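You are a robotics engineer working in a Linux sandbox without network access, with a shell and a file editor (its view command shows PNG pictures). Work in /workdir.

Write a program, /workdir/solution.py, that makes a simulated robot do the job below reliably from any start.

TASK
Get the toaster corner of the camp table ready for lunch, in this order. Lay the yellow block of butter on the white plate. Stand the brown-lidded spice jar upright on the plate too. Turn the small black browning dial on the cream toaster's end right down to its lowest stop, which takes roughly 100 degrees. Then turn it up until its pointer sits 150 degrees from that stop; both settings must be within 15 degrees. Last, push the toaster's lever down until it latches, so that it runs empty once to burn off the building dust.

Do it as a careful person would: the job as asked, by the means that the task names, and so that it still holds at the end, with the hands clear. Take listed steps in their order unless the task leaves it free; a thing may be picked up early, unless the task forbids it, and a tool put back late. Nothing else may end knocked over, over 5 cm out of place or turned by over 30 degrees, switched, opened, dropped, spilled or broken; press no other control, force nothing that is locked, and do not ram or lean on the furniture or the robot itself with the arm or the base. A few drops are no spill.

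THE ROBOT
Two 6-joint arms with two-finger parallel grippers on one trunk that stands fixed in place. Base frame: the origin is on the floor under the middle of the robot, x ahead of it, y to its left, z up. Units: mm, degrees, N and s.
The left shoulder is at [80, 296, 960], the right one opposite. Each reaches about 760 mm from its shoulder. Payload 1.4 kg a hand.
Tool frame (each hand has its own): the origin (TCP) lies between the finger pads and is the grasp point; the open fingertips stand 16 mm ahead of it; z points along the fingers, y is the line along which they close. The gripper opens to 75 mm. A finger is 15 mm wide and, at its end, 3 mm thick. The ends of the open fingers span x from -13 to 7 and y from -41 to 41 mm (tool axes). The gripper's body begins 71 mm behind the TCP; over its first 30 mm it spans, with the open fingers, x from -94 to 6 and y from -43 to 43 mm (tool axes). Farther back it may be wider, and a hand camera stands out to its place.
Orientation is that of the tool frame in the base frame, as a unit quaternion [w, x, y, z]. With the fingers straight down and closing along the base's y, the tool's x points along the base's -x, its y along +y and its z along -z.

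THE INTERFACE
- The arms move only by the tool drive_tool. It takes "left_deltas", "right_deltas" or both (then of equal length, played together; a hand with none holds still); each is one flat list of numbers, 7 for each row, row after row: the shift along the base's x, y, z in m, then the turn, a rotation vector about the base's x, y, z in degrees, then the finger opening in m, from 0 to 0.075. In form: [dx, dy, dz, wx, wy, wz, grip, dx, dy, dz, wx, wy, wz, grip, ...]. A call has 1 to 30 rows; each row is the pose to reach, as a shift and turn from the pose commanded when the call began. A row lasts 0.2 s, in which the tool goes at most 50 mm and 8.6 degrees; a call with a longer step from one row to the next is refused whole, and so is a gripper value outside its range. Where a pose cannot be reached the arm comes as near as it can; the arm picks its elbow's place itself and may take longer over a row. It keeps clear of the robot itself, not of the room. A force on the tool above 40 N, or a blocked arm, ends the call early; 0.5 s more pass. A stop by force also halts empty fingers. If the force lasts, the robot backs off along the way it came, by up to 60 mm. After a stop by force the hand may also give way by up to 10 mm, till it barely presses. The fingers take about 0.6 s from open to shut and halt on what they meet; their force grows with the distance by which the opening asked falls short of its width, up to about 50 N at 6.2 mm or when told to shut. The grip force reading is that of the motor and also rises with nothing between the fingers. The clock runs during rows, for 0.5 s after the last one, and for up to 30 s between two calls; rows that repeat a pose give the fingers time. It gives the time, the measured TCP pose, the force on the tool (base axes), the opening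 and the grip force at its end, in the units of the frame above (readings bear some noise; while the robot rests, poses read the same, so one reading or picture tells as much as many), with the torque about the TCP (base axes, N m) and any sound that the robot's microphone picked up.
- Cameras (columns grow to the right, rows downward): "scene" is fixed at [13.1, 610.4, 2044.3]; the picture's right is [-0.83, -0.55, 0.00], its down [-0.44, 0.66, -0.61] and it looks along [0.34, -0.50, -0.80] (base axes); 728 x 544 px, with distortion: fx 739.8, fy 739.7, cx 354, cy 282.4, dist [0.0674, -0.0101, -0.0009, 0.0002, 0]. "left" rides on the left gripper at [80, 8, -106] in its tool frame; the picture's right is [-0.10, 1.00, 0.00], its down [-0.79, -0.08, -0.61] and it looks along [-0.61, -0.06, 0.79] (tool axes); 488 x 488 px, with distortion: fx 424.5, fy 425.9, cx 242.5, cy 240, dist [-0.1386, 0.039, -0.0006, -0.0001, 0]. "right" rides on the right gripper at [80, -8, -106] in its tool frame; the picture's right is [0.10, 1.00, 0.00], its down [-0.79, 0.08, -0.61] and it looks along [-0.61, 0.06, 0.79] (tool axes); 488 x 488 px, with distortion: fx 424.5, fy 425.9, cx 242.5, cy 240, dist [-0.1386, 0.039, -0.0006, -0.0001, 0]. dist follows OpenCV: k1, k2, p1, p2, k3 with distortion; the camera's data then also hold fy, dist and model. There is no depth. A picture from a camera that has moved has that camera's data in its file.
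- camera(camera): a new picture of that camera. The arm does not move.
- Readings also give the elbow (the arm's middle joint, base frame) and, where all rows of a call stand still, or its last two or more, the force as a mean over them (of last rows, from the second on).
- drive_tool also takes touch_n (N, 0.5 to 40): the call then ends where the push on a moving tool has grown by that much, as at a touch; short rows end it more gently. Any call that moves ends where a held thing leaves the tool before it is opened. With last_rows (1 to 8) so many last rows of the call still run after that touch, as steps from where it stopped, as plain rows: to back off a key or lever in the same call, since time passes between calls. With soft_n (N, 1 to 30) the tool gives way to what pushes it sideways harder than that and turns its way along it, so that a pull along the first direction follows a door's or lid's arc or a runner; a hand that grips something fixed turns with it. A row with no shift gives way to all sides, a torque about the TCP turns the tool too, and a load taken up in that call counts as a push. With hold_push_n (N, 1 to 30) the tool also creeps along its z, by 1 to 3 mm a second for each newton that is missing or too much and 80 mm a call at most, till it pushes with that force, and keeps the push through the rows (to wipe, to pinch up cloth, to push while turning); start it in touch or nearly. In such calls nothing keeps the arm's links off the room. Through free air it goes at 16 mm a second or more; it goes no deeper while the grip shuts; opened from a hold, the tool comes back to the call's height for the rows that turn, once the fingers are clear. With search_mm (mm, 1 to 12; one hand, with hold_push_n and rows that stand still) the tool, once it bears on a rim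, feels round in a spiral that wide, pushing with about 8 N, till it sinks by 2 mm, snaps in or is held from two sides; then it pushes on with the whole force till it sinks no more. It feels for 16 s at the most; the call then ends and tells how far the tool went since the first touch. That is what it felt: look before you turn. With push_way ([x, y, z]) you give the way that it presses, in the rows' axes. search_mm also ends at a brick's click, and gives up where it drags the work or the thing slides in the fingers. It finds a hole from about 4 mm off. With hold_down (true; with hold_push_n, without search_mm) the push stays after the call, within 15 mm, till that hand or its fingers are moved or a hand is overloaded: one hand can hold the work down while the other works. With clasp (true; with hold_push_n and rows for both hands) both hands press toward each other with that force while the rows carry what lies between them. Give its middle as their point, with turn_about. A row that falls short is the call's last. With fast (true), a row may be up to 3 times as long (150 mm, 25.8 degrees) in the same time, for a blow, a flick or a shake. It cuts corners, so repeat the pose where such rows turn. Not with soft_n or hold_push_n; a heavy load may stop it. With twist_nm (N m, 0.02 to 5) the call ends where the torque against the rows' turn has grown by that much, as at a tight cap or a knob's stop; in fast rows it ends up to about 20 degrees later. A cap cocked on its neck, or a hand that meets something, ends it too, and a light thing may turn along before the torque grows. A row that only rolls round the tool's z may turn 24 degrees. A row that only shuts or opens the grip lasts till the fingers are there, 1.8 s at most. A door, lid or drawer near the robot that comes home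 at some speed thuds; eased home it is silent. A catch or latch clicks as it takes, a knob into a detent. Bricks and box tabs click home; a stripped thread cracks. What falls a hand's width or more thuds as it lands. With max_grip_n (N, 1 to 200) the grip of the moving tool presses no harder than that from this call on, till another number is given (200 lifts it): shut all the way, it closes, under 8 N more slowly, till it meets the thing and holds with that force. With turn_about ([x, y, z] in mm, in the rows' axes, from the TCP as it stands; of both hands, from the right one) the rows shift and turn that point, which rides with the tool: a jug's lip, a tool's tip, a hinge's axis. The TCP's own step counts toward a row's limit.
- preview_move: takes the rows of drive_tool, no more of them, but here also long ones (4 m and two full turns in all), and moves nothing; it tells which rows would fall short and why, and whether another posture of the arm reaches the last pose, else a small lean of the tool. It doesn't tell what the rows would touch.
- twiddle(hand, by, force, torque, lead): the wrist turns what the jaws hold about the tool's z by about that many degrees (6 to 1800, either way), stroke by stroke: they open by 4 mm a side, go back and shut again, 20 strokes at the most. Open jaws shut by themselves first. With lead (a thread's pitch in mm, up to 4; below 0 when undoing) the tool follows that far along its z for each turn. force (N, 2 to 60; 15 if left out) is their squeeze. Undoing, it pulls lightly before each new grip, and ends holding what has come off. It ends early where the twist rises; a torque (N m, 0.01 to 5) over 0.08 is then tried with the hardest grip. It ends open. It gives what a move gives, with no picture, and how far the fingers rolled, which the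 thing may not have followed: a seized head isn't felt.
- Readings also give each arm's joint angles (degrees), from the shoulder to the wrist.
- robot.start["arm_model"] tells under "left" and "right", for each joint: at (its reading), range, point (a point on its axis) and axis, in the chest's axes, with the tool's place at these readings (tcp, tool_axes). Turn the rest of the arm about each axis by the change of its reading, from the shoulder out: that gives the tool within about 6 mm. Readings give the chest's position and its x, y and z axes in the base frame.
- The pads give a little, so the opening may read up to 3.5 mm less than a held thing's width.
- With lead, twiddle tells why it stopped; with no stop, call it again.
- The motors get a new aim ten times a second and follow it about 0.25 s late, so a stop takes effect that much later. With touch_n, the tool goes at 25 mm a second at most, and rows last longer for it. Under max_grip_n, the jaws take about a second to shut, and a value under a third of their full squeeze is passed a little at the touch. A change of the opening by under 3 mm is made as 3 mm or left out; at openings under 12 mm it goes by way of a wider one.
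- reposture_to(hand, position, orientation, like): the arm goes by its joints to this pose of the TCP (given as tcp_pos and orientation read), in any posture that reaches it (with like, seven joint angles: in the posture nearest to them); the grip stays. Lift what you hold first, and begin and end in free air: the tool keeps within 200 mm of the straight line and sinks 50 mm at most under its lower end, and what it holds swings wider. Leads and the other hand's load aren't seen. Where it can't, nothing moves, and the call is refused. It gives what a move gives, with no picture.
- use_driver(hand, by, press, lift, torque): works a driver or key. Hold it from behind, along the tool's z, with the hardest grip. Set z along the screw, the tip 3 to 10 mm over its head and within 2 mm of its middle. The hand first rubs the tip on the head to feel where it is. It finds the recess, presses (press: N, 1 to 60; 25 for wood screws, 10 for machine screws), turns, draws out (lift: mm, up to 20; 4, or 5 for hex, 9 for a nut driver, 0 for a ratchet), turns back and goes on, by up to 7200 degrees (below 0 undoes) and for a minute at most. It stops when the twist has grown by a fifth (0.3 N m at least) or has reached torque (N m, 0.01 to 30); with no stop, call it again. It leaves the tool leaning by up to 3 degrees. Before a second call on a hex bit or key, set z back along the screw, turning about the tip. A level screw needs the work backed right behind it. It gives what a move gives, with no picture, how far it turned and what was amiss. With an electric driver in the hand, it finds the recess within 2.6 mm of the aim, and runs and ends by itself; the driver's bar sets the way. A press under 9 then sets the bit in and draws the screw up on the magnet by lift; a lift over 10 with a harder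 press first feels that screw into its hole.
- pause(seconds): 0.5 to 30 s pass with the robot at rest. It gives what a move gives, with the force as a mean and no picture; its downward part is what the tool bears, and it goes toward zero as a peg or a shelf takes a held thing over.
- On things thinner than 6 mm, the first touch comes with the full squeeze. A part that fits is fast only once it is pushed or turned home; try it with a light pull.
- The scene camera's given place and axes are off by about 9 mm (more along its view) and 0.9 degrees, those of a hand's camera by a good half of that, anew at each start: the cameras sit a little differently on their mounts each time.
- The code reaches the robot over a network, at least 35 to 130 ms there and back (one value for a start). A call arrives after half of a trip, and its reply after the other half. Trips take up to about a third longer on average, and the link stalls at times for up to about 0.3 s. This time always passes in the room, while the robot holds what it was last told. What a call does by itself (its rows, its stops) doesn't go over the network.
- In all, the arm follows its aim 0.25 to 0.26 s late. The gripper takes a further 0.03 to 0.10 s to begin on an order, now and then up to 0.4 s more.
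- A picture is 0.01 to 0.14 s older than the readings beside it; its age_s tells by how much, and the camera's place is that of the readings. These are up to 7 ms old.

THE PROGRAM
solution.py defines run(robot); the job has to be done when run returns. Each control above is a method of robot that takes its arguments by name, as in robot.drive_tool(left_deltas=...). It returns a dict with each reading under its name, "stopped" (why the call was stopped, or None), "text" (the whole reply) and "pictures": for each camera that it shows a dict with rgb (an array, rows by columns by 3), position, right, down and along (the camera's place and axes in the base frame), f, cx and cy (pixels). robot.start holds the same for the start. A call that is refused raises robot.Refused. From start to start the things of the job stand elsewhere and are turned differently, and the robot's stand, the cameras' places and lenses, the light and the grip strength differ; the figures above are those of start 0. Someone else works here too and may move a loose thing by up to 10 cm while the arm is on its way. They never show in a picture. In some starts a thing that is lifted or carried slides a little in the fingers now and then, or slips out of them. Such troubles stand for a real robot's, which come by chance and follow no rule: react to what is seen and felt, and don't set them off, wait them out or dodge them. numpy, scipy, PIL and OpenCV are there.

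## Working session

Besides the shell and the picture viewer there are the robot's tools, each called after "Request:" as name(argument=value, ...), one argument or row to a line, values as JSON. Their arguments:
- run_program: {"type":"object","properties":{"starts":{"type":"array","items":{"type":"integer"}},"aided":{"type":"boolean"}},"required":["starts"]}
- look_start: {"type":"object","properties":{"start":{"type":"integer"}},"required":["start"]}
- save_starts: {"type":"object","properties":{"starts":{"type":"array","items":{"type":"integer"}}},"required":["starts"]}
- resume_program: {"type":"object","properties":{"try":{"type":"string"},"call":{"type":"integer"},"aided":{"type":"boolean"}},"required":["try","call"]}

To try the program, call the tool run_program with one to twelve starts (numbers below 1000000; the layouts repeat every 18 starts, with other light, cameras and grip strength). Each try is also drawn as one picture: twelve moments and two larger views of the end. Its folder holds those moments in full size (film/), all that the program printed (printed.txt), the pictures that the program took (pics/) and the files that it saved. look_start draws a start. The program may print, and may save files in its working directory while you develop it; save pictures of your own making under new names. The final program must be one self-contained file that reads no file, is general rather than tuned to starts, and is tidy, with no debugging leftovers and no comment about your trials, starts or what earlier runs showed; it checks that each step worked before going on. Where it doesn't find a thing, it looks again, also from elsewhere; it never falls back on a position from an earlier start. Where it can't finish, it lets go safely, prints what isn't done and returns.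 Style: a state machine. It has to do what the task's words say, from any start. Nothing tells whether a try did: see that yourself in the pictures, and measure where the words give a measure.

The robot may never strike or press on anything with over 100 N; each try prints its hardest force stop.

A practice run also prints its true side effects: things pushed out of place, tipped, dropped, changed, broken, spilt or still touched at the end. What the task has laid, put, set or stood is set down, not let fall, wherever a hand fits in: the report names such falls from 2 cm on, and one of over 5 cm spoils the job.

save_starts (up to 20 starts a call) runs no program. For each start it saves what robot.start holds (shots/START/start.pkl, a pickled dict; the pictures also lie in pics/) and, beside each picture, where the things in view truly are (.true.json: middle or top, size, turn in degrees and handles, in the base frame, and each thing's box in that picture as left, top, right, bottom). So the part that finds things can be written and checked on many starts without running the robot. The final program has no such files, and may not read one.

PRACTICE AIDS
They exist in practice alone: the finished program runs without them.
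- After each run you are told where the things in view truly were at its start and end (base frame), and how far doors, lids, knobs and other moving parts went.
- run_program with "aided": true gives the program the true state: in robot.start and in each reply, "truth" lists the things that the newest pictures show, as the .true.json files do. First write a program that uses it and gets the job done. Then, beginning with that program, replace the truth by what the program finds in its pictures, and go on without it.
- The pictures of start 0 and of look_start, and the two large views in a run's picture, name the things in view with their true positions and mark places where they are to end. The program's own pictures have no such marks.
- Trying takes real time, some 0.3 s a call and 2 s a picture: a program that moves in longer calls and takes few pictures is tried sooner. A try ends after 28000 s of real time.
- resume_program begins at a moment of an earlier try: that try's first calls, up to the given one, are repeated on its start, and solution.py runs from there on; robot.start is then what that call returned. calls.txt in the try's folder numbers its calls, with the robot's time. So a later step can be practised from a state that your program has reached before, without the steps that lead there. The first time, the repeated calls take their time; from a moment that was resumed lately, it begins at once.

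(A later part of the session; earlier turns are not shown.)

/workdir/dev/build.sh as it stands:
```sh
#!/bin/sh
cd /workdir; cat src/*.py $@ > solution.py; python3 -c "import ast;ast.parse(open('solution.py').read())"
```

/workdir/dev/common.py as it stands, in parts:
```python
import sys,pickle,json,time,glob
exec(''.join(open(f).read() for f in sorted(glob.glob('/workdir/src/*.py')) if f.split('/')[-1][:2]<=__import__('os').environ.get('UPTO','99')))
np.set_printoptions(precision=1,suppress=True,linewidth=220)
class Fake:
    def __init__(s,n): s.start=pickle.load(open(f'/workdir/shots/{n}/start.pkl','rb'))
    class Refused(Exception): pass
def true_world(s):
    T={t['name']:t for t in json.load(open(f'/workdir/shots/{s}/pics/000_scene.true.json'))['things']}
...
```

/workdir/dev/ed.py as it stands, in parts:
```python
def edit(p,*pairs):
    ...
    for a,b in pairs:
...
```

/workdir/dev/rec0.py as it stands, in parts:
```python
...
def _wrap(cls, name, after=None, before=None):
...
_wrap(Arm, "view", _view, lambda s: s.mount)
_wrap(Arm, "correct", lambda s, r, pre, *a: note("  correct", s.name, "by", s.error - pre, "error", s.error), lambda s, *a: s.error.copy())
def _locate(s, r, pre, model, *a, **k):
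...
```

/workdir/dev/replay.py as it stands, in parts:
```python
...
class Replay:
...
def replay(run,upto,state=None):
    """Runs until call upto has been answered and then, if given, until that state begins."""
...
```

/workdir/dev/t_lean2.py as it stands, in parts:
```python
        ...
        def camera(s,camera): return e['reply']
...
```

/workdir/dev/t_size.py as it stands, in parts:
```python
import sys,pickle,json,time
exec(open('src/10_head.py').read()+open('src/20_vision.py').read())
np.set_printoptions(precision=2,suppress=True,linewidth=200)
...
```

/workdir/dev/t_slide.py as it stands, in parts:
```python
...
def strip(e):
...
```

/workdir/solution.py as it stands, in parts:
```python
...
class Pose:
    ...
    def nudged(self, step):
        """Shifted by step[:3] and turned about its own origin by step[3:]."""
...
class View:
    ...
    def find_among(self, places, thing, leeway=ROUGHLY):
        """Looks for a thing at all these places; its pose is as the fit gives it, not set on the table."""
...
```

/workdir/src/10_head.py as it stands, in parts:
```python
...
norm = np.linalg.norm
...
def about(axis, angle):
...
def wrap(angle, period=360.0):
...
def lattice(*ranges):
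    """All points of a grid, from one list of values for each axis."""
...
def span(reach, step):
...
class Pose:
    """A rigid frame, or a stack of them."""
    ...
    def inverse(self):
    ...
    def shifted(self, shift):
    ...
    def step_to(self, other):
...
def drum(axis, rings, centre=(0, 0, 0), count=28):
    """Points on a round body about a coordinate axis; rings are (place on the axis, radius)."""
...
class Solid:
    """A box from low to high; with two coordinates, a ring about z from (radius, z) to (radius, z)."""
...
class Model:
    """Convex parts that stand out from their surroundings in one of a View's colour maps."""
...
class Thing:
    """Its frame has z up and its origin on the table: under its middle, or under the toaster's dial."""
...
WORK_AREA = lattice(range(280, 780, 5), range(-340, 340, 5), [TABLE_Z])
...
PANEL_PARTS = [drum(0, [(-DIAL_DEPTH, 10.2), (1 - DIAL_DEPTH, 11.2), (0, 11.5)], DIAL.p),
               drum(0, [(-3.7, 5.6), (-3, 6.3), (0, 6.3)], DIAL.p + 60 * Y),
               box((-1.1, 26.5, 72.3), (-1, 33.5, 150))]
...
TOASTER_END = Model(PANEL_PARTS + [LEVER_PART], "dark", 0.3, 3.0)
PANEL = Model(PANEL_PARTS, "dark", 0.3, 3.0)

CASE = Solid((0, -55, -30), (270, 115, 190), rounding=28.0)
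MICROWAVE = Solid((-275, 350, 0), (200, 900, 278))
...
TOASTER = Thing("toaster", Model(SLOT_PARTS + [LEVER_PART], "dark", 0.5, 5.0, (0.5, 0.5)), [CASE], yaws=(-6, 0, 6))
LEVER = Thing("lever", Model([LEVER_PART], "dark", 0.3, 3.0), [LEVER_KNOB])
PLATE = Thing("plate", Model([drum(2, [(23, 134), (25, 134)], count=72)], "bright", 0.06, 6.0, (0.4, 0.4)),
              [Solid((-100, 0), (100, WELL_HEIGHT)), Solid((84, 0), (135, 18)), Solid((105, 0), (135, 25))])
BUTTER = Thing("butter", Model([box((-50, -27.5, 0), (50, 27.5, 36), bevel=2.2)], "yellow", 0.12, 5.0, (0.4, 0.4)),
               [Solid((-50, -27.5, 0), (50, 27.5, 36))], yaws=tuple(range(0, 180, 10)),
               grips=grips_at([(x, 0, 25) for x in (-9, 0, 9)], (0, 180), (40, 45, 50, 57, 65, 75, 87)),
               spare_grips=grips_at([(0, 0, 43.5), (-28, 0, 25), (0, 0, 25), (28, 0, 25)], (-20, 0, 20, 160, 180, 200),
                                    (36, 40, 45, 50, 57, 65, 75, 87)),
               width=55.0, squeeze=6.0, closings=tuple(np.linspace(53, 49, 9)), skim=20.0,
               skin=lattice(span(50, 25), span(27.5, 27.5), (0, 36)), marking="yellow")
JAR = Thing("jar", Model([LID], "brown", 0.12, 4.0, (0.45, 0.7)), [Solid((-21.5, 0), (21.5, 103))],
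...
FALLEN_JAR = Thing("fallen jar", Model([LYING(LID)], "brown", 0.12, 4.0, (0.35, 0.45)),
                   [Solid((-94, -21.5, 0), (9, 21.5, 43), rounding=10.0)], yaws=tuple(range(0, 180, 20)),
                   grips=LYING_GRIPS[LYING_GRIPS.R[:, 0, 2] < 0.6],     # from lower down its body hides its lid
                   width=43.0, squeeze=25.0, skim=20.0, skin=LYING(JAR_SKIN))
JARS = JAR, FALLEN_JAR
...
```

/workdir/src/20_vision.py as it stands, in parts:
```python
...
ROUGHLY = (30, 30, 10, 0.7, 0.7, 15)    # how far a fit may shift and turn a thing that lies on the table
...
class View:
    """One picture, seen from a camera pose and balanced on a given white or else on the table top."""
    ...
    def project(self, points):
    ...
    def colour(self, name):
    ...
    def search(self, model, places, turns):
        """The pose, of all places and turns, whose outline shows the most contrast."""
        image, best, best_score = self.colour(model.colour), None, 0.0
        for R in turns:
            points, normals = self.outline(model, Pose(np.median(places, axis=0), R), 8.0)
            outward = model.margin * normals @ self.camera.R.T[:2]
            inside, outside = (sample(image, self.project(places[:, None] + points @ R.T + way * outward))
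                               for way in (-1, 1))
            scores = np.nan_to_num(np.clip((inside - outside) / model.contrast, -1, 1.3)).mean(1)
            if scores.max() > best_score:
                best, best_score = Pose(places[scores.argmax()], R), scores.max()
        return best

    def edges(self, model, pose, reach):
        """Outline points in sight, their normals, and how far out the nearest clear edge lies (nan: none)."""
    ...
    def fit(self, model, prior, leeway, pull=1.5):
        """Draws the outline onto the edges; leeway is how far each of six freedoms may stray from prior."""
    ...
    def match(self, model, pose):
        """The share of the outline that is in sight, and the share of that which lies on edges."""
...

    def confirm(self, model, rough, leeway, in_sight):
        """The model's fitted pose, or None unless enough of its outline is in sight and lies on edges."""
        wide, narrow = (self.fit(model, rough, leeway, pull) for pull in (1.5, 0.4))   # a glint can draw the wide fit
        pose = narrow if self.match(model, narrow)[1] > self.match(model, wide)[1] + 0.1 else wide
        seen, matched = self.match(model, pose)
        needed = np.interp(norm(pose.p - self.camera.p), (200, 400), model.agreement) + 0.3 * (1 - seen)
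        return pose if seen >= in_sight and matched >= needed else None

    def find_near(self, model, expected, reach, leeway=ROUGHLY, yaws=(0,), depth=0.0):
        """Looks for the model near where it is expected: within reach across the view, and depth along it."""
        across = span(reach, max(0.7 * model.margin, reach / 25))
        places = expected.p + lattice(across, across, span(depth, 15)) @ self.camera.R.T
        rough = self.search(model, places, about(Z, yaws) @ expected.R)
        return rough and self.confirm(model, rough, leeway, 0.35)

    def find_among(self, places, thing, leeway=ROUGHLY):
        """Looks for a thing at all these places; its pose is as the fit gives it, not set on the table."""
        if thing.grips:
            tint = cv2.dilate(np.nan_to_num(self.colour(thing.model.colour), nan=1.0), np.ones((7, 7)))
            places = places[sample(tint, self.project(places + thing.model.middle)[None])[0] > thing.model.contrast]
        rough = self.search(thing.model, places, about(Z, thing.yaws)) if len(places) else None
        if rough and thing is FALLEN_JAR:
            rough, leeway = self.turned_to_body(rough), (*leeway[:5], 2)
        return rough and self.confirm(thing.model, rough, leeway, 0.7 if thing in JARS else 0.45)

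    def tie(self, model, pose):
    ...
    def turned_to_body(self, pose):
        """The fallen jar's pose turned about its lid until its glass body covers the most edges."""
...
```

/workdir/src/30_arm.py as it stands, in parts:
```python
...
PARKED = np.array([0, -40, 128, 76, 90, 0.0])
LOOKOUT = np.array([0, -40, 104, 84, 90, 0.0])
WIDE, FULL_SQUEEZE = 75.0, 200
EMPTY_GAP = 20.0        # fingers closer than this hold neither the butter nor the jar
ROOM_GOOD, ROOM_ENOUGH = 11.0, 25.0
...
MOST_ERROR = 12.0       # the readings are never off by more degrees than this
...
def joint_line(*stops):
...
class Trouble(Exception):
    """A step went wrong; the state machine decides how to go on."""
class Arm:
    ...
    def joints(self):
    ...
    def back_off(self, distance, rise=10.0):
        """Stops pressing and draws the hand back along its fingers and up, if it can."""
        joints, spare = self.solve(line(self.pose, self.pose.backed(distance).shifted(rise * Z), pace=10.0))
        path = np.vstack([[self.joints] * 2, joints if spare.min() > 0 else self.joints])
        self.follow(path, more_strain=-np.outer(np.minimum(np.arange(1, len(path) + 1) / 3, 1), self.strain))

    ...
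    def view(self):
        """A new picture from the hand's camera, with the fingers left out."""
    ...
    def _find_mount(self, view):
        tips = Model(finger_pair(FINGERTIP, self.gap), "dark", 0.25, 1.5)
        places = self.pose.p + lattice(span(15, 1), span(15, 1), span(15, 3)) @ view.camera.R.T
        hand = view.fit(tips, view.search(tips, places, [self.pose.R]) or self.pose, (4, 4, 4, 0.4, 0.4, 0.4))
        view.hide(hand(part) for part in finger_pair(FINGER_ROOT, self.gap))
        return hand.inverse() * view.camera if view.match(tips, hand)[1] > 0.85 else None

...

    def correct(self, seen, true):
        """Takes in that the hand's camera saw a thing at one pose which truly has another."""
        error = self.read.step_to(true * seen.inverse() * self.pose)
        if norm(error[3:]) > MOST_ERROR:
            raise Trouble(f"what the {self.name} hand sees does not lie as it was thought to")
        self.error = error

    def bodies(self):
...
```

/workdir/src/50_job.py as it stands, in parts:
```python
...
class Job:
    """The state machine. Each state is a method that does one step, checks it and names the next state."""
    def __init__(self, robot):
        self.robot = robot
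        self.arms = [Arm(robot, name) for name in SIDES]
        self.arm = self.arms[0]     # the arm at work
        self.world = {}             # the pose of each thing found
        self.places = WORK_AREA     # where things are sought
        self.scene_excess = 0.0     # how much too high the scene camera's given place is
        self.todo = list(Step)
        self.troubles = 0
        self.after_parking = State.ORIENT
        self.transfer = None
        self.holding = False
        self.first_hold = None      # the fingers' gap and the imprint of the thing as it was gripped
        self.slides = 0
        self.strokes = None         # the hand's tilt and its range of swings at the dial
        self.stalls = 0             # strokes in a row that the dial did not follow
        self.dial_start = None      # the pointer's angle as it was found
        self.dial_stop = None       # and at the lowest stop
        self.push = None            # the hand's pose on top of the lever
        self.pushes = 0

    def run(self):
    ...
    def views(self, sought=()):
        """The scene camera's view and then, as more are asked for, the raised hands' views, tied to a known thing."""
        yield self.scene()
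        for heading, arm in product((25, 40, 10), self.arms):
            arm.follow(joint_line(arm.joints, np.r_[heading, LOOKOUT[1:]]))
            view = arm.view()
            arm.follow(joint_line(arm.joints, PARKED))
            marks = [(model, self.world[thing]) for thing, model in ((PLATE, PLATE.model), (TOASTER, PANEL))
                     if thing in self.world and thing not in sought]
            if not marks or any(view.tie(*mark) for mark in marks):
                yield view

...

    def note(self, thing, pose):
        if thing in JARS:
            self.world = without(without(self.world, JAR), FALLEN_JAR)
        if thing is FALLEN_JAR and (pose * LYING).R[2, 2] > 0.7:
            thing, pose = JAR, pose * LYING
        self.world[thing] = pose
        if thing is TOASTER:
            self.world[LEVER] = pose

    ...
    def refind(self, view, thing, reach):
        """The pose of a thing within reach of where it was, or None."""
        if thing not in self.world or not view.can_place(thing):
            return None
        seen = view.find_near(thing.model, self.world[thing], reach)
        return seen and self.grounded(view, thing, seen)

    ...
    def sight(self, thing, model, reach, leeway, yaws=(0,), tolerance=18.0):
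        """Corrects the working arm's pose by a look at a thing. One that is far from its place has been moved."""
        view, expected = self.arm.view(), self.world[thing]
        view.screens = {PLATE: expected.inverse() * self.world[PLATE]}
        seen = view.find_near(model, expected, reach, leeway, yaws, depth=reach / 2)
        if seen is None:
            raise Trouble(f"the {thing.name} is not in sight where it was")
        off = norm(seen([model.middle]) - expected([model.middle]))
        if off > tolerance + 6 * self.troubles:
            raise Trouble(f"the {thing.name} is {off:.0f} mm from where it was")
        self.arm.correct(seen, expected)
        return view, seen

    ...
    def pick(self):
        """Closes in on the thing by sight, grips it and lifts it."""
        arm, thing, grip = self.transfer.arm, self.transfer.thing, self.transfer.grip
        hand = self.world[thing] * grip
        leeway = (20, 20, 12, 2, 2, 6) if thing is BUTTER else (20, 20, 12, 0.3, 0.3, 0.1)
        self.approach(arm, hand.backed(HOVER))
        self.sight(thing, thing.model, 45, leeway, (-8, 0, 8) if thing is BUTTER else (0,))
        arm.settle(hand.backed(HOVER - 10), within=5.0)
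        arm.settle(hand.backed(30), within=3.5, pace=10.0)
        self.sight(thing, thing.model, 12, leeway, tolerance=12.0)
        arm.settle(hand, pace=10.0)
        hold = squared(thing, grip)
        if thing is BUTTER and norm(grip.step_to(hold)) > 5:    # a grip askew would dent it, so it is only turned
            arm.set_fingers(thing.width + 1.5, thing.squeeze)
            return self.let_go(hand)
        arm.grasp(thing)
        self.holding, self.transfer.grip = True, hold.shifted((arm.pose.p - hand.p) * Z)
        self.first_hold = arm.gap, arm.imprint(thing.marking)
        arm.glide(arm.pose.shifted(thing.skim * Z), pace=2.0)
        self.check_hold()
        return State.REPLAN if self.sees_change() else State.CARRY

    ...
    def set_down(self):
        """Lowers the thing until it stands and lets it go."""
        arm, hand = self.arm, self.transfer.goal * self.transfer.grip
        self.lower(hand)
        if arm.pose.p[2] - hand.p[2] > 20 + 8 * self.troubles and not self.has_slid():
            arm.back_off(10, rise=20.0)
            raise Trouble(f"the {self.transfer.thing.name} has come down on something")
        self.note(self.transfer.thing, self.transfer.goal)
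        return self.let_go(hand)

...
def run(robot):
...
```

```bash
cd /workdir; cp -r src /tmp/src_cand2; cat dev/ed.py; python3 - <<'E'
exec(open('dev/ed.py').read())
edit('src/20_vision.py',
('''        """The pose, of all places and turns, whose outline shows the most contrast."""
        image, best, best_score = self.colour(model.colour), None, 0.0
        for R in turns:
''','''        """For the turns that come into question, the poses at those places where the outline shows most contrast."""
        image, found = self.colour(model.colour), {}
        for R in turns:
'''),
('''            if scores.max() > best_score:
                best, best_score = Pose(places[scores.argmax()], R), scores.max()
        return best
''','''            found[Pose(places[scores.argmax()], R)] = scores.max()
        return [pose for pose, score in found.items() if score > max(0.75 * max(found.values()), 0)]
'''),
('''    def confirm(self, model, rough, leeway, in_sight):
        """The model's fitted pose, or None unless enough of its outline is in sight and lies on edges."""
        wide, narrow = (self.fit(model, rough, leeway, pull) for pull in (1.5, 0.4))   # a glint can draw the wide fit
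        pose = narrow if self.match(model, narrow)[1] > self.match(model, wide)[1] + 0.1 else wide
        seen, matched = self.match(model, pose)
        needed = np.interp(norm(pose.p - self.camera.p), (200, 400), model.agreement) + 0.3 * (1 - seen)
        return pose if seen >= in_sight and matched >= needed else None
''','''    def confirm(self, model, roughs, leeway, in_sight):
        """The best fit from these rough poses, or None unless enough of its outline is in sight and lies on edges."""
        best, best_merit = None, -np.inf
        for rough, (pull, bonus) in product(roughs, ((1.5, 0.1), (0.4, 0.0))):     # a glint can draw the wide fit
            pose = self.fit(model, rough, leeway, pull)
            seen, matched = self.match(model, pose)
            merit = matched - 0.3 * (1 - seen) - np.interp(norm(pose.p - self.camera.p), (200, 400), model.agreement)
            if merit + bonus > best_merit:
                best, best_merit = pose if seen >= in_sight and merit >= 0 else None, merit + bonus
        return best
'''),
('''        rough = self.search(model, places, about(Z, yaws) @ expected.R)
        return rough and self.confirm(model, rough, leeway, 0.35)
''','''        return self.confirm(model, self.search(model, places, about(Z, yaws) @ expected.R), leeway, 0.35)

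    def find_moved(self, model, former, reach):
        """Looks for the model within reach of where it was, at the same height."""
        across = span(reach, 0.7 * model.margin)
        places = former.p + lattice(across, across, [0])
        return self.confirm(model, self.search(model, places, [former.R]), ROUGHLY, 0.25 if model is RIM else 0.35)
'''),
('''        rough = self.search(thing.model, places, about(Z, thing.yaws)) if len(places) else None
        if rough and thing is FALLEN_JAR:
            rough, leeway = self.turned_to_body(rough), (*leeway[:5], 2)
        return rough and self.confirm(thing.model, rough, leeway, 0.7 if thing in JARS else 0.45)
''','''        roughs = self.search(thing.model, places, about(Z, thing.yaws)) if len(places) else []
        if thing is FALLEN_JAR:
            roughs, leeway = map(self.turned_to_body, roughs), (*leeway[:5], 2)
        return self.confirm(thing.model, roughs, leeway, 0.7 if thing in JARS else 0.45)
'''))
edit('src/10_head.py',
('''PANEL = Model(PANEL_PARTS, "dark", 0.3, 3.0)
''','''PANEL = Model(PANEL_PARTS, "dark", 0.3, 3.0)
RIM = Model([drum(2, [(23, 134), (25, 134)], count=72)], "bright", 0.06, 6.0, (0.5, 0.5))
'''),
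('''PLATE = Thing("plate", Model([drum(2, [(23, 134), (25, 134)], count=72)], "bright", 0.06, 6.0, (0.4, 0.4)),
              [Solid(''','''PLATE = Thing("plate", RIM, [Solid('''),
('yaws=tuple(range(0, 180, 10))','yaws=tuple(range(-90, 90, 10))'),
('skin=lattice(span(50, 25), span(27.5, 27.5), (0, 36))','skin=lattice(span(50, 12.5), span(27.5, 13.75), (0, 36))'))
edit('src/30_arm.py',
('''        hand = view.fit(tips, view.search(tips, places, [self.pose.R]) or self.pose, (4, 4, 4, 0.4, 0.4, 0.4))
''','''        rough, *_ = view.search(tips, places, [self.pose.R]) or [self.pose]
        hand = view.fit(tips, rough, (4, 4, 4, 0.4, 0.4, 0.4))
'''),
('''        """Stops pressing and draws the hand back along its fingers and up, if it can."""
''','''        """Stops pressing and draws the hand back along its fingers and up; where that ends, the shoulder lifts it."""
'''),
('''        path = np.vstack([[self.joints] * 2, joints if spare.min() > 0 else self.joints])
''','''        path = np.vstack([[self.joints] * 2, joints[np.minimum.accumulate(spare) > 0]])
        if spare.min() <= 0:
            path = np.vstack([path, joint_line(path[-1], path[-1] + SHRUG)])
'''),
('''LOOKOUT = np.array([0, -40, 104, 84, 90, 0.0])
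''','''LOOKOUT = np.array([0, -40, 104, 84, 90, 0.0])
SHRUG = np.array([0, -5, 0, 0, 0, 0.0])
'''),
('''    def correct(self, seen, true):
        """Takes in that the hand's camera saw a thing at one pose which truly has another."""
        error = self.read.step_to(true * seen.inverse() * self.pose)
        if norm(error[3:]) > MOST_ERROR:
            raise Trouble(f"what the {self.name} hand sees does not lie as it was thought to")
        self.error = error
''','''    def correct(self, seen, true):
        """Takes in that the hand's camera saw a thing at one pose which truly has another, if that can be."""
        error = self.read.step_to(true * seen.inverse() * self.pose)
        if norm(error[3:]) <= MOST_ERROR:
            self.error = error
        return self.error is error
'''))
edit('src/50_job.py',
('''        seen = view.find_near(thing.model, self.world[thing], reach)
''','''        seen = view.find_moved(thing.model, self.world[thing], reach)
'''),
('''        off = norm(seen([model.middle]) - expected([model.middle]))
        if off > tolerance + 6 * self.troubles:
            raise Trouble(f"the {thing.name} is {off:.0f} mm from where it was")
        self.arm.correct(seen, expected)
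''','''        off = (seen([model.middle]) - expected([model.middle]))[0]
        if norm(off) > tolerance + 6 * self.troubles:
            raise Trouble(f"the {thing.name} is {norm(off):.0f} mm from where it was")
        if not self.arm.correct(seen, expected):
            self.misjudged[thing] = expected, seen.shifted(-off)
            raise Trouble(f"the {thing.name} does not lie as it was thought to")
'''),
('''    def note(self, thing, pose):
        if thing in JARS:
''','''    def note(self, thing, pose):
        if thing is BUTTER and thing in self.misjudged and norm(pose.step_to(self.misjudged[thing][0])) < 10:
            pose = self.misjudged[thing][1]
        if thing in JARS:
'''),
('''        self.places = WORK_AREA     # where things are sought
''','''        self.misjudged = {}         # how a thing seemed to lie from afar, and how a hand's camera saw it lie
        self.places = WORK_AREA     # where things are sought
'''),
('(-8, 0, 8) if thing is BUTTER else (0,))','thing.yaws if thing is BUTTER else (0,))'),
('> 20 + 8 * self.troubles and','> 12 + 8 * self.troubles and'),
('((PLATE, PLATE.model), (TOASTER, PANEL))','((PLATE, RIM), (TOASTER, PANEL))'))
E
grep -n "PLATE = " -A1 src/10_head.py; dev/build.sh; awk 'length>120{print FILENAME": "FNR": "length}' solution.py; cat dev/t_scene.py | head -40
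```

```text
def edit(p,*pairs):
    p='/workdir/'+p; s=open(p).read()
    for a,b in pairs:
        assert s.count(a)==1,(p,a,s.count(a))
        s=s.replace(a,b)
    open(p,'w').write(s)
207:PLATE = Thing("plate", RIM, [Solid((-100, 0), (100, WELL_HEIGHT)), Solid((84, 0), (135, 18)), Solid((105, 0), (135, 25))])
208-BUTTER = Thing("butter", Model([box((-50, -27.5, 0), (50, 27.5, 36), bevel=2.2)], "yellow", 0.12, 5.0, (0.4, 0.4)),
solution.py: 207: 122
exec(open('/workdir/dev/common.py').read())
WORLDS={s:true_world(s) for s in range(18)}
for s in map(int,sys.argv[1:]):
    pic=Fake(s).start['pictures']['scene']; v=View(pic,camera_of(pic)); w=WORLDS[s%18]; out=[]
    p=v.find_among(WORK_AREA,TOASTER,(30,30,40,.7,.7,5)); dz=p.p[2]-880 if p else 0; v.camera=v.camera.shifted(-dz*Z); ref=None
    for th in (TOASTER,PLATE,BUTTER,JAR):
        p=v.find_among(WORK_AREA[WORK_AREA[:,0]>w[TABLE].p[0]-290],th)
        if p is None: out.append(th.name[:3]+' NONE'); continue
        m=v.match(th.model,p); p=v.slid_to(880,th.model,p); e=(p.p-w[th].p)[:2]
        if ref is None: ref=e; e2=e
        else: e2=e-ref
        out.append(f"{th.name[:3]} {norm(e2):2.0f} {m[0]:.1f}/{m[1]:.2f}")
    print(s,np.round(pic['position']).astype(int),f'dz{dz:.0f}',' | '.join(out),flush=True)
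```

```bash
cd /workdir; python3 - <<'E'
exec(open('dev/ed.py').read())
edit('src/20_vision.py',("ROUGHLY, 0.25 if model is RIM else 0.35)","ROUGHLY, 0.3)"))
edit('src/10_head.py',
('''RIM = Model([drum(2, [(23, 134), (25, 134)], count=72)], "bright", 0.06, 6.0, (0.5, 0.5))
''',''),
('''PLATE = Thing("plate", RIM, [Solid(''','''PLATE = Thing("plate", Model([drum(2, [(23, 134), (25, 134)], count=72)], "bright", 0.06, 6.0, (0.5, 0.5)),
              [Solid('''))
edit('src/30_arm.py',
('''    def correct(self, seen, true):
        """Takes in that the hand's camera saw a thing at one pose which truly has another, if that can be."""
        error = self.read.step_to(true * seen.inverse() * self.pose)
        if norm(error[3:]) <= MOST_ERROR:
            self.error = error
        return self.error is error
''','''    def error_from(self, seen, true):
        """What the readings are off by, if the hand's camera saw a thing at one pose which truly has another."""
        return self.read.step_to(true * seen.inverse() * self.pose)
'''))
edit('src/50_job.py',
('((PLATE, RIM), (TOASTER, PANEL))','((PLATE, PLATE.model), (TOASTER, PANEL))'),
('''        if not self.arm.correct(seen, expected):
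            self.misjudged[thing] = expected, seen.shifted(-off)
            raise Trouble(f"the {thing.name} does not lie as it was thought to")
''','''        error = self.arm.error_from(seen, expected)
        if norm(error[3:]) > MOST_ERROR:
            self.misjudged = expected, seen.shifted(-off)
            raise Trouble(f"the {thing.name} does not lie as it was thought to")
        self.arm.error = error
'''),
('''        if thing is BUTTER and thing in self.misjudged and norm(pose.step_to(self.misjudged[thing][0])) < 10:
            pose = self.misjudged[thing][1]
''','''        if thing is BUTTER and self.misjudged and norm(pose.step_to(self.misjudged[0])) < 10:
            pose = self.misjudged[1]
'''),
('''        self.misjudged = {}         # how''','''        self.misjudged = None       # how'''))
edit('dev/rec0.py',('''_wrap(Arm, "correct", lambda s, r, pre, *a: note("  correct", s.name, "by", s.error - pre, "error", s.error), lambda s, *a: s.error.copy())''','''_wrap(Arm, "error_from", lambda s, r, pre, *a: note("  correct", s.name, "by", r - pre, "error", r), lambda s, *a: s.error.copy())'''))
E
tail -c 200 src/30_arm.py | cat -A | tail -3; head -3 src/40_plan.py | cat -A; tail -3 src/40_plan.py | cat -A; head -3 src/50_job.py | cat -A
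cat > dev/t_replay_all.py <<'E'
exec(open('/workdir/dev/replay.py').read())
# replays the recorded replies through the present code, and compares every fit with the recorded one
from multiprocessing import Pool
import io,contextlib
def one(run):
    job=Job(Replay(run,10**6)); out=[]; count={}; orig=View.confirm; spent=[0]
    def confirm(s,model,*a):
        t=time.time(); r=orig(s,model,*a); spent[0]=max(spent[0],time.time()-t); i=job.robot.i-1; fits=job.robot.L[i].get('fits',[])
        k=count[i]=count.get(i,-1)+1
        if k<len(fits) and fits[k][1]==model.colour:
            old=fits[k][3] and Pose(*fits[k][3])
            if bool(old)!=bool(r): out.append((i+1,model.colour,'new None' if old else 'old None',np.round(s.match(model,r or old),2).tolist(),(r or old).p.round().tolist()))
            elif r:
                d=norm(s.project(r([model.middle]))-s.project(old([model.middle]))); dy=abs(wrap(r.yaw-old.yaw,180)) if model.colour=='yellow' else 0
                if d>3 or dy>3: out.append((i+1,model.colour,'px %.0f yaw %.0f'%(d,dy),np.round(s.match(model,old),2).tolist(),np.round(s.match(model,r),2).tolist()))
        return r
    View.confirm=confirm; end='ok'
    try:
        with contextlib.redirect_stdout(io.StringIO()): job.run()
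    except (AssertionError,IndexError) as e: end='diverged'
    finally: View.confirm=orig
    print(run,end,job.robot.i,'/',len(job.robot.L),'%.1fs'%spent[0],out[:5],flush=True)
with Pool(2) as p: p.map(one,sys.argv[1:],1)
E
(time python3 dev/t_replay_all.py $(ls runs | grep '^05[2349]_')) 2>&1 | cut -c1-420
```

```text
            raise Trouble(f"the {self.name} arm finds no clear way")$
        self.aim = self.joints + self.slack + np.clip(self.strain, -1, 1)   # a free hand bears no load$
        self.follow(path)$
$
# ---------------------------------------------------------------------------- planning$
$
    which, best = np.unravel_index((ratings - 0.1 * abs(heading) + 0.2 * pitch).argmax(), ratings.shape)$
    return (arms[which], looks[best], hands[best]) if ratings[which, best] > 0 else None$
$
$
$
# ---------------------------------------------------------------------------- the job$
052_start1047 ok 179 / 179 0.1s []
052_start1011 ok 180 / 180 0.1s [(39, 'bright', 'new None', [0.55, 0.54], [554.0, 236.0, 882.0]), (67, 'bright', 'new None', [0.61, 0.58], [552.0, 236.0, 884.0])]
053_start1049 diverged 106 / 164 0.2s []
053_start1048 diverged 161 / 180 0.1s [(160, 'yellow', 'new None', [0.45, 0.97], [498.0, 223.0, 884.0])]
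053_start1050 diverged 53 / 186 0.1s []
053_start1051 ok 189 / 189 0.1s []
053_start1052 ok 151 / 151 0.1s []
053_start1054 diverged 51 / 150 0.1s []
053_start1053 ok 157 / 157 0.1s []
053_start1055 diverged 25 / 240 0.1s []
053_start1057 diverged 53 / 175 0.1s []
053_start1056 ok 198 / 198 0.1s [(30, 'bright', 'old None', [0.35, 0.98], [544.0, 258.0, 883.0])]
053_start1059 ok 150 / 150 0.1s [(33, 'bright', 'old None', [0.35, 0.98], [502.0, 126.0, 878.0])]
053_start1058 ok 182 / 182 0.3s []
054_start1061 diverged 85 / 203 0.1s []
054_start1062 diverged 31 / 174 0.1s []
054_start1060 ok 185 / 185 0.2s []
054_start1063 diverged 53 / 225 0.1s []
054_start1064 diverged 181 / 189 0.1s [(87, 'bright', 'new None', [0.5, 0.61], [493.0, 245.0, 885.0])]
054_start1065 diverged 30 / 257 0.1s []
054_start1067 diverged 53 / 151 0.1s [(50, 'brown', 'px 3 yaw 0', [1.0, 0.77], [1.0, 0.6])]
054_start1066 ok 167 / 167 0.1s []
054_start1068 diverged 85 / 175 0.1s [(72, 'brown', 'px 4 yaw 0', [1.0, 0.74], [1.0, 0.99])]
054_start1069 ok 160 / 160 0.2s [(21, 'yellow', 'px 4 yaw 0', [1.0, 0.19], [1.0, 0.91]), (50, 'brown', 'px 5 yaw 0', [1.0, 0.62], [1.0, 0.99]), (53, 'brown', 'px 5 yaw 0', [1.0, 0.35], [1.0, 0.7]), (78, 'dark', 'px 4 yaw 0', [0.55, 0.27], [0.63, 0.99]), (80, 'dark', 'px 5 yaw 0', [0.89, 0.14], [0.97, 0.96])]
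054_start1071 diverged 48 / 158 0.1s [(26, 'yellow', 'px 5 yaw 2', [1.0, 0.33], [1.0, 0.81])]
059_start1072 diverged 6 / 225 0.1s [(4, 'bright', 'new None', [1.0, 0.35], [712.0, -342.0, 884.0])]
054_start1070 ok 174 / 174 0.1s [(62, 'bright', 'old None', [0.35, 0.97], [503.0, 231.0, 881.0]), (62, 'yellow', 'old None', [0.33, 0.93], [493.0, 253.0, 886.0])]
059_start1076 diverged 18 / 256 0.2s [(17, 'yellow', 'new None', [0.61, 0.76], [447.0, 49.0, 878.0])]
059_start1080 diverged 42 / 214 0.3s []

real	2m8.109s
user	3m46.665s
sys	0m17.660s
```

```bash
cd /workdir; python3 - <<'E'
import glob
fs=sorted(glob.glob('src/*.py'))
for i,f in enumerate(fs):
    s=open(f).read().strip('\n')+'\n'
    open(f,'w').write(s if i==0 else '\n\n'+s)
E
dev/build.sh; grep -n -B3 "^# -----" solution.py | grep -c -- "-$"; cat > dev/t_bfits2.py <<'E'
exec(open('/workdir/dev/common.py').read())
from multiprocessing import Pool
F=[f for f in pickle.load(open('/tmp/bfits.pkl','rb')) if f['pose'] and (f['state']=='SURVEY' or f['cam']!='scene')]
def one(k):
    f=F[k]; v=View(f['pic'],Pose(*f['campose']),f['white']); v.hidden=f['hid']; m=BUTTER.model; P=Pose(*f['pose']); rng=np.random.default_rng(k); t=time.time()
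    if f['state']=='SURVEY': r=v.find_among(WORK_AREA,BUTTER)
    else: r=v.find_near(m,P.nudged(rng.normal(0,1,6)*[6,6,4,1.5,1.5,2]),45,(20,20,12,2,2,6),BUTTER.yaws,22)
    t=time.time()-t
    if r is None: return (f['run'],f['call'],f['cam'],'None',f['note'][-16:]),t
    d=norm(r([m.middle])-P([m.middle])); dy=abs(wrap(r.yaw-P.yaw,180 if f['state']=='SURVEY' else 360))
    if d>(14 if f['cam']=='scene' else 6) or dy>5: return (f['run'],f['call'],f['cam'],'d %.0f yaw %.0f'%(d,dy),np.round(v.match(m,P),2).tolist(),np.round(v.match(m,r),2).tolist()),t
    return None,t
with Pool(2) as p: R=p.map(one,range(len(F)),8)
print(len(R),'time',np.percentile([r[1] for r in R],[50,95,100]))
for r in R:
    if r[0]: print(r[0])
E
time python3 dev/t_bfits2.py
```

```text
16
544 time [0.2 0.6 0.9]
('047_start1013', 22, 'left', 'd 56 yaw 0', [0.46, 0.63], [0.37, 0.99])
('051_start1047', 21, 'left', 'd 6 yaw 8', [1.0, 0.63], [1.0, 0.69])
('052_start1011', 21, 'left', 'd 13 yaw 13', [1.0, 0.61], [1.0, 0.61])
('052_start1011', 26, 'left', 'd 25 yaw 19', [0.98, 0.47], [0.77, 0.55])
('052_start1047', 21, 'left', 'd 13 yaw 13', [1.0, 0.58], [1.0, 0.75])
('052_start1047', 24, 'left', 'd 60 yaw 73', [0.97, 0.47], [0.92, 0.75])
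('053_start1048', 160, 'scene', 'None', '1, [0.46, 0.94])')
('054_start1065', 26, 'left', 'd 20 yaw 13', [0.96, 0.49], [0.88, 0.55])
('054_start1065', 40, 'left', 'd 10 yaw 11', [1.0, 0.62], [1.0, 0.59])
('054_start1065', 47, 'left', 'd 22 yaw 100', [0.98, 0.51], [0.87, 0.57])
('054_start1065', 66, 'left', 'd 10 yaw 10', [1.0, 0.63], [1.0, 0.58])
('054_start1065', 69, 'left', 'd 29 yaw 7', [0.98, 0.51], [1.0, 0.6])
('059_start1076', 17, 'scene', 'None', '9, [0.61, 0.72])')
('059_start1076', 22, 'left', 'd 42 yaw 85', [1.0, 0.26], [0.94, 0.98])
('059_start1076', 25, 'left', 'd 53 yaw 78', [0.96, 0.33], [0.92, 0.96])
('059_start1076', 37, 'scene', 'None', '5, [0.61, 0.76])')
real	1m34.980s
user	2m32.028s
sys	0m28.846s
```

```bash
cd /workdir; dev/build.sh dev/rec0.py
```

```text
(no output)
```

Request:
resume_program(
  try="058_start1080",
  call=41,
)

```text
start 1080: the program ran to its end; ended at 436 s after 201 calls; force stops 1, the hardest at 40 N; side effects: none; picture: runs/060_start1080/film.png
truly, at the start (base frame, mm): butter middle [467.0, -68.0, 898.0], turned -169.0 degrees; dinner plate middle [460.0, 180.0, 892.0], turned 180.0 degrees; spice jar middle [463.0, -194.0, 930.0], turned -106.0 degrees; toaster browning dial middle [612.0, -30.0, 918.0], turned to 100.0 degrees (shut 0.0, open 250.0); toaster lever middle [721.0, 0.0, 1006.0], slid to -0.0 (shut 0.0, open 76.0); microwave power dial middle [330.0, 377.0, 1074.0], turned to 180.0 degrees (shut 0.0, open 180.0); microwave timer dial middle [330.0, 377.0, 977.0], turned to 0.0 degrees (shut 0.0, open 300.0); lid middle [463.0, -194.0, 974.0], turned -106.0 degrees; toaster cancel button middle [615.0, 30.0, 918.0], slid to -0.0 (shut 0.0, open 2.0); slice of bread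 middle [580.0, 481.0, 1157.0]; microwave door middle [358.0, 606.0, 1021.0], turned to 0.0 degrees (shut 0.0, open 100.0); toaster middle [752.0, 0.0, 975.0], turned -90.0 degrees; green hand towel middle [639.0, -522.0, 913.0], its own corners [[768.0, -349.0, 913.0], [526.0, -346.0, 913.0], [517.0, -687.0, 913.0], [760.0, -690.0, 913.0]], 100% lying open
truly, at the end (base frame, mm): butter middle [478.0, 117.0, 904.0], turned -169.0 degrees; dinner plate middle [478.0, 92.0, 892.0], turned -179.0 degrees; spice jar middle [500.0, 49.0, 936.0], turned -77.0 degrees; toaster browning dial middle [611.0, -28.0, 918.0], turned to 141.0 degrees (shut 0.0, open 250.0); toaster lever middle [721.0, 1.0, 931.0], slid to 75.4 (shut 0.0, open 76.0); microwave timer dial middle [330.0, 377.0, 977.0], turned to 0.0 degrees (shut 0.0, open 300.0); microwave power dial middle [330.0, 377.0, 1074.0], turned to 180.0 degrees (shut 0.0, open 180.0); microwave door middle [358.0, 606.0, 1021.0], turned to 0.0 degrees (shut 0.0, open 100.0); lid middle [500.0, 49.0, 981.0], turned -77.0 degrees
truly, parts that move: toaster browning dial turns from 0 (shut) to 250 (open) degrees: 100 at the start, 0 to 150.6 on the way, 141 at the end; toaster lever slides from 0 (shut) to 76 (open) mm: -0 at the start, -0 to 75.4 on the way, 75.4 at the end; microwave power dial turns from 0 (shut) to 180 (open) degrees: 180 at the start, 180 to 180 on the way, 180 at the end; microwave timer dial turns from 0 (shut) to 300 (open) degrees: 0 at the start, 0 to 0 on the way, 0 at the end; toaster cancel button slides from 0 (shut) to 2 (open) mm: -0 at the start, -0 to -0 on the way, -0 at the end; microwave door turns from 0 (shut) to 100 (open) degrees: 0 at the start, 0 to 0 on the way, 0 at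 the end
done: butter laid on the plate
done: spice jar stood on the plate
done: dial turned down to its stop
done: dial turned up by 150 degrees
PRESS_LEVER: the right arm was stopped: stopped in row 14 (right hand): the force on the tool passed its limit at 40 N (the readings are from after the stop); the commanded pose is now the measured one
done: lever latched
```

Request:
run_program(
  starts=[1076,1072,1065],
)

```text
start 1076: the program ran to its end; ended at 684 s after 309 calls; force stops 0; side effects: none; picture: runs/061_start1076/film.png
truly, at the start (base frame, mm): butter middle [466.0, 12.0, 898.0], turned -13.0 degrees; dinner plate middle [426.0, 234.0, 892.0], turned -175.0 degrees; spice jar middle [478.0, -73.0, 930.0], turned 155.0 degrees; toaster browning dial middle [612.0, 20.0, 918.0], turned to 100.0 degrees (shut 0.0, open 250.0); toaster lever middle [721.0, 50.0, 1006.0], slid to -0.0 (shut 0.0, open 76.0); microwave timer dial middle [330.0, 426.0, 977.0], turned to 0.0 degrees (shut 0.0, open 300.0); microwave door middle [358.0, 656.0, 1021.0], turned to 0.0 degrees (shut 0.0, open 100.0); slice of bread middle [608.0, 531.0, 1157.0]; lid middle [478.0, -73.0, 974.0], turned 155.0 degrees; green hand towel middle [639.0, -472.0, 913.0], its own corners [[768.0, -299.0, 913.0], [526.0, -296.0, 913.0], [517.0, -637.0, 913.0], [760.0, -640.0, 913.0]], 100% lying open
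truly, at the end (base frame, mm): butter middle [419.0, 254.0, 904.0], turned -8.0 degrees; dinner plate middle [411.0, 230.0, 892.0], turned -160.0 degrees; spice jar middle [409.0, 186.0, 936.0], turned 161.0 degrees; toaster browning dial middle [611.0, 21.0, 918.0], turned to 150.2 degrees (shut 0.0, open 250.0); toaster lever middle [721.0, 50.0, 931.0], slid to 75.4 (shut 0.0, open 76.0); microwave timer dial middle [330.0, 426.0, 977.0], turned to 0.0 degrees (shut 0.0, open 300.0); microwave power dial middle [330.0, 426.0, 1074.0], turned to 180.0 degrees (shut 0.0, open 180.0); lid middle [409.0, 186.0, 981.0], turned 161.0 degrees; microwave door middle [358.0, 656.0, 1021.0], turned to 0.0 degrees (shut 0.0, open 100.0)
truly, parts that move: toaster browning dial turns from 0 (shut) to 250 (open) degrees: 100 at the start, -0 to 150.3 on the way, 150.2 at the end; toaster lever slides from 0 (shut) to 76 (open) mm: -0 at the start, -0 to 75.4 on the way, 75.4 at the end; microwave timer dial turns from 0 (shut) to 300 (open) degrees: 0 at the start, 0 to 0 on the way, 0 at the end; microwave door turns from 0 (shut) to 100 (open) degrees: 0 at the start, 0 to 0 on the way, 0 at the end; microwave power dial turns from 0 (shut) to 180 (open) degrees: 180 at the start, 180 to 180 on the way, 180 at the end; toaster cancel button slides from 0 (shut) to 2 (open) mm: -0 at the start, -0 to -0 on the way, -0 at the end
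PICK: the butter is not in sight where it was
PICK: the left hand has met something
the butter is set down again: it has slid in the fingers
the butter is set down again: it has slid in the fingers
done: butter laid on the plate
done: spice jar stood on the plate
done: dial turned down to its stop
done: dial turned up by 150 degrees
done: lever latched

start 1072: the program ran to its end; ended at 567 s after 267 calls; force stops 0; side effects: none; picture: runs/061_start1072/film.png
truly, at the start (base frame, mm): butter middle [446.0, -58.0, 898.0], turned -14.0 degrees; dinner plate middle [472.0, 143.0, 892.0], turned 2.0 degrees; spice jar middle [547.0, -208.0, 930.0], turned -108.0 degrees; toaster browning dial middle [662.0, -30.0, 918.0], turned to 100.0 degrees (shut 0.0, open 250.0); toaster lever middle [771.0, 0.0, 1006.0], slid to -0.0 (shut 0.0, open 76.0); microwave timer dial middle [380.0, 377.0, 977.0], turned to 0.0 degrees (shut 0.0, open 300.0); microwave power dial middle [380.0, 377.0, 1074.0], turned to 180.0 degrees (shut 0.0, open 180.0); lid middle [547.0, -208.0, 974.0], turned -108.0 degrees; microwave door middle [408.0, 606.0, 1021.0], turned to 0.0 degrees (shut 0.0, open 100.0); green hand towel middle [689.0, -522.0, 913.0], its own corners [[818.0, -349.0, 913.0], [576.0, -346.0, 913.0], [567.0, -687.0, 913.0], [810.0, -690.0, 913.0]], 100% lying open
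truly, at the end (base frame, mm): butter middle [550.0, 182.0, 904.0], turned -9.0 degrees; dinner plate middle [547.0, 154.0, 892.0], turned 2.0 degrees; spice jar middle [578.0, 122.0, 936.0], turned -64.0 degrees; toaster browning dial middle [661.0, -30.0, 918.0], turned to 150.2 degrees (shut 0.0, open 250.0); toaster lever middle [771.0, 0.0, 931.0], slid to 75.4 (shut 0.0, open 76.0); microwave timer dial middle [380.0, 377.0, 977.0], turned to 0.0 degrees (shut 0.0, open 300.0); microwave power dial middle [380.0, 377.0, 1074.0], turned to 180.0 degrees (shut 0.0, open 180.0); microwave door middle [408.0, 606.0, 1021.0], turned to 0.0 degrees (shut 0.0, open 100.0); lid middle [578.0, 122.0, 981.0], turned -64.0 degrees
truly, parts that move: toaster browning dial turns from 0 (shut) to 250 (open) degrees: 100 at the start, 0 to 150.3 on the way, 150.2 at the end; toaster lever slides from 0 (shut) to 76 (open) mm: -0 at the start, -0 to 75.4 on the way, 75.4 at the end; microwave timer dial turns from 0 (shut) to 300 (open) degrees: 0 at the start, 0 to 0 on the way, 0 at the end; microwave power dial turns from 0 (shut) to 180 (open) degrees: 180 at the start, 180 to 180 on the way, 180 at the end; microwave door turns from 0 (shut) to 100 (open) degrees: 0 at the start, 0 to 0 on the way, 0 at the end; toaster cancel button slides from 0 (shut) to 2 (open) mm: -0 at the start, -0 to -0 on the way, -0 at the end
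done: butter laid on the plate
done: spice jar stood on the plate
done: dial turned down to its stop
done: dial turned up by 150 degrees
CHECK_LEVER: the lever has come up again
done: lever latched

start 1065: the program ran to its end; ended at 397 s after 199 calls; force stops 1, the hardest at 40 N; side effects: none; picture: runs/061_start1065/film.png
truly, at the start (base frame, mm): butter middle [570.0, 25.0, 898.0], turned 102.0 degrees; dinner plate middle [560.0, 230.0, 892.0], turned 180.0 degrees; spice jar middle [482.0, -154.0, 930.0], turned 131.0 degrees; toaster browning dial middle [712.0, 20.0, 918.0], turned to 100.0 degrees (shut 0.0, open 250.0); toaster lever middle [821.0, 50.0, 1006.0], slid to -0.0 (shut 0.0, open 76.0); microwave timer dial middle [430.0, 426.0, 977.0], turned to 0.0 degrees (shut 0.0, open 300.0); lid middle [482.0, -154.0, 974.0], turned 131.0 degrees; microwave power dial middle [430.0, 426.0, 1074.0], turned to 180.0 degrees (shut 0.0, open 180.0); microwave door middle [458.0, 656.0, 1021.0], turned to 0.0 degrees (shut 0.0, open 100.0)
truly, at the end (base frame, mm): butter middle [578.0, 255.0, 904.0], turned 161.0 degrees; dinner plate middle [560.0, 230.0, 892.0], turned -180.0 degrees; spice jar middle [560.0, 185.0, 936.0], turned 162.0 degrees; toaster browning dial middle [710.0, 18.0, 918.0], turned to 149.5 degrees (shut 0.0, open 250.0); toaster lever middle [819.0, 49.0, 931.0], slid to 75.4 (shut 0.0, open 76.0); microwave timer dial middle [430.0, 426.0, 977.0], turned to 0.0 degrees (shut 0.0, open 300.0); microwave power dial middle [430.0, 426.0, 1074.0], turned to 180.0 degrees (shut 0.0, open 180.0); lid middle [560.0, 185.0, 981.0], turned 162.0 degrees; microwave door middle [458.0, 656.0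, 1021.0], turned to 0.0 degrees (shut 0.0, open 100.0)
truly, parts that move: toaster browning dial turns from 0 (shut) to 250 (open) degrees: 100 at the start, -0 to 149.5 on the way, 149.5 at the end; toaster lever slides from 0 (shut) to 76 (open) mm: -0 at the start, -0 to 75.4 on the way, 75.4 at the end; microwave timer dial turns from 0 (shut) to 300 (open) degrees: 0 at the start, 0 to 0 on the way, 0 at the end; microwave power dial turns from 0 (shut) to 180 (open) degrees: 180 at the start, 180 to 180 on the way, 180 at the end; microwave door turns from 0 (shut) to 100 (open) degrees: 0 at the start, 0 to 0 on the way, 0 at the end; toaster cancel button slides from 0 (shut) to 2 (open) mm: -0 at the start, -0 to -0 on the way, -0 at the end; microwave turntable turns from 0 (shut) to 90 (open) degrees: 0 at the start, 0 to 0 on the way, 0 at the end
done: butter laid on the plate
done: spice jar stood on the plate
done: dial turned down to its stop
done: dial turned up by 150 degrees
PRESS_LEVER: the left arm was stopped: stopped in row 19 (left hand): the force on the tool passed its limit at 40 N (the readings are from after the stop); the commanded pose is now the measured one
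done: lever latched
```

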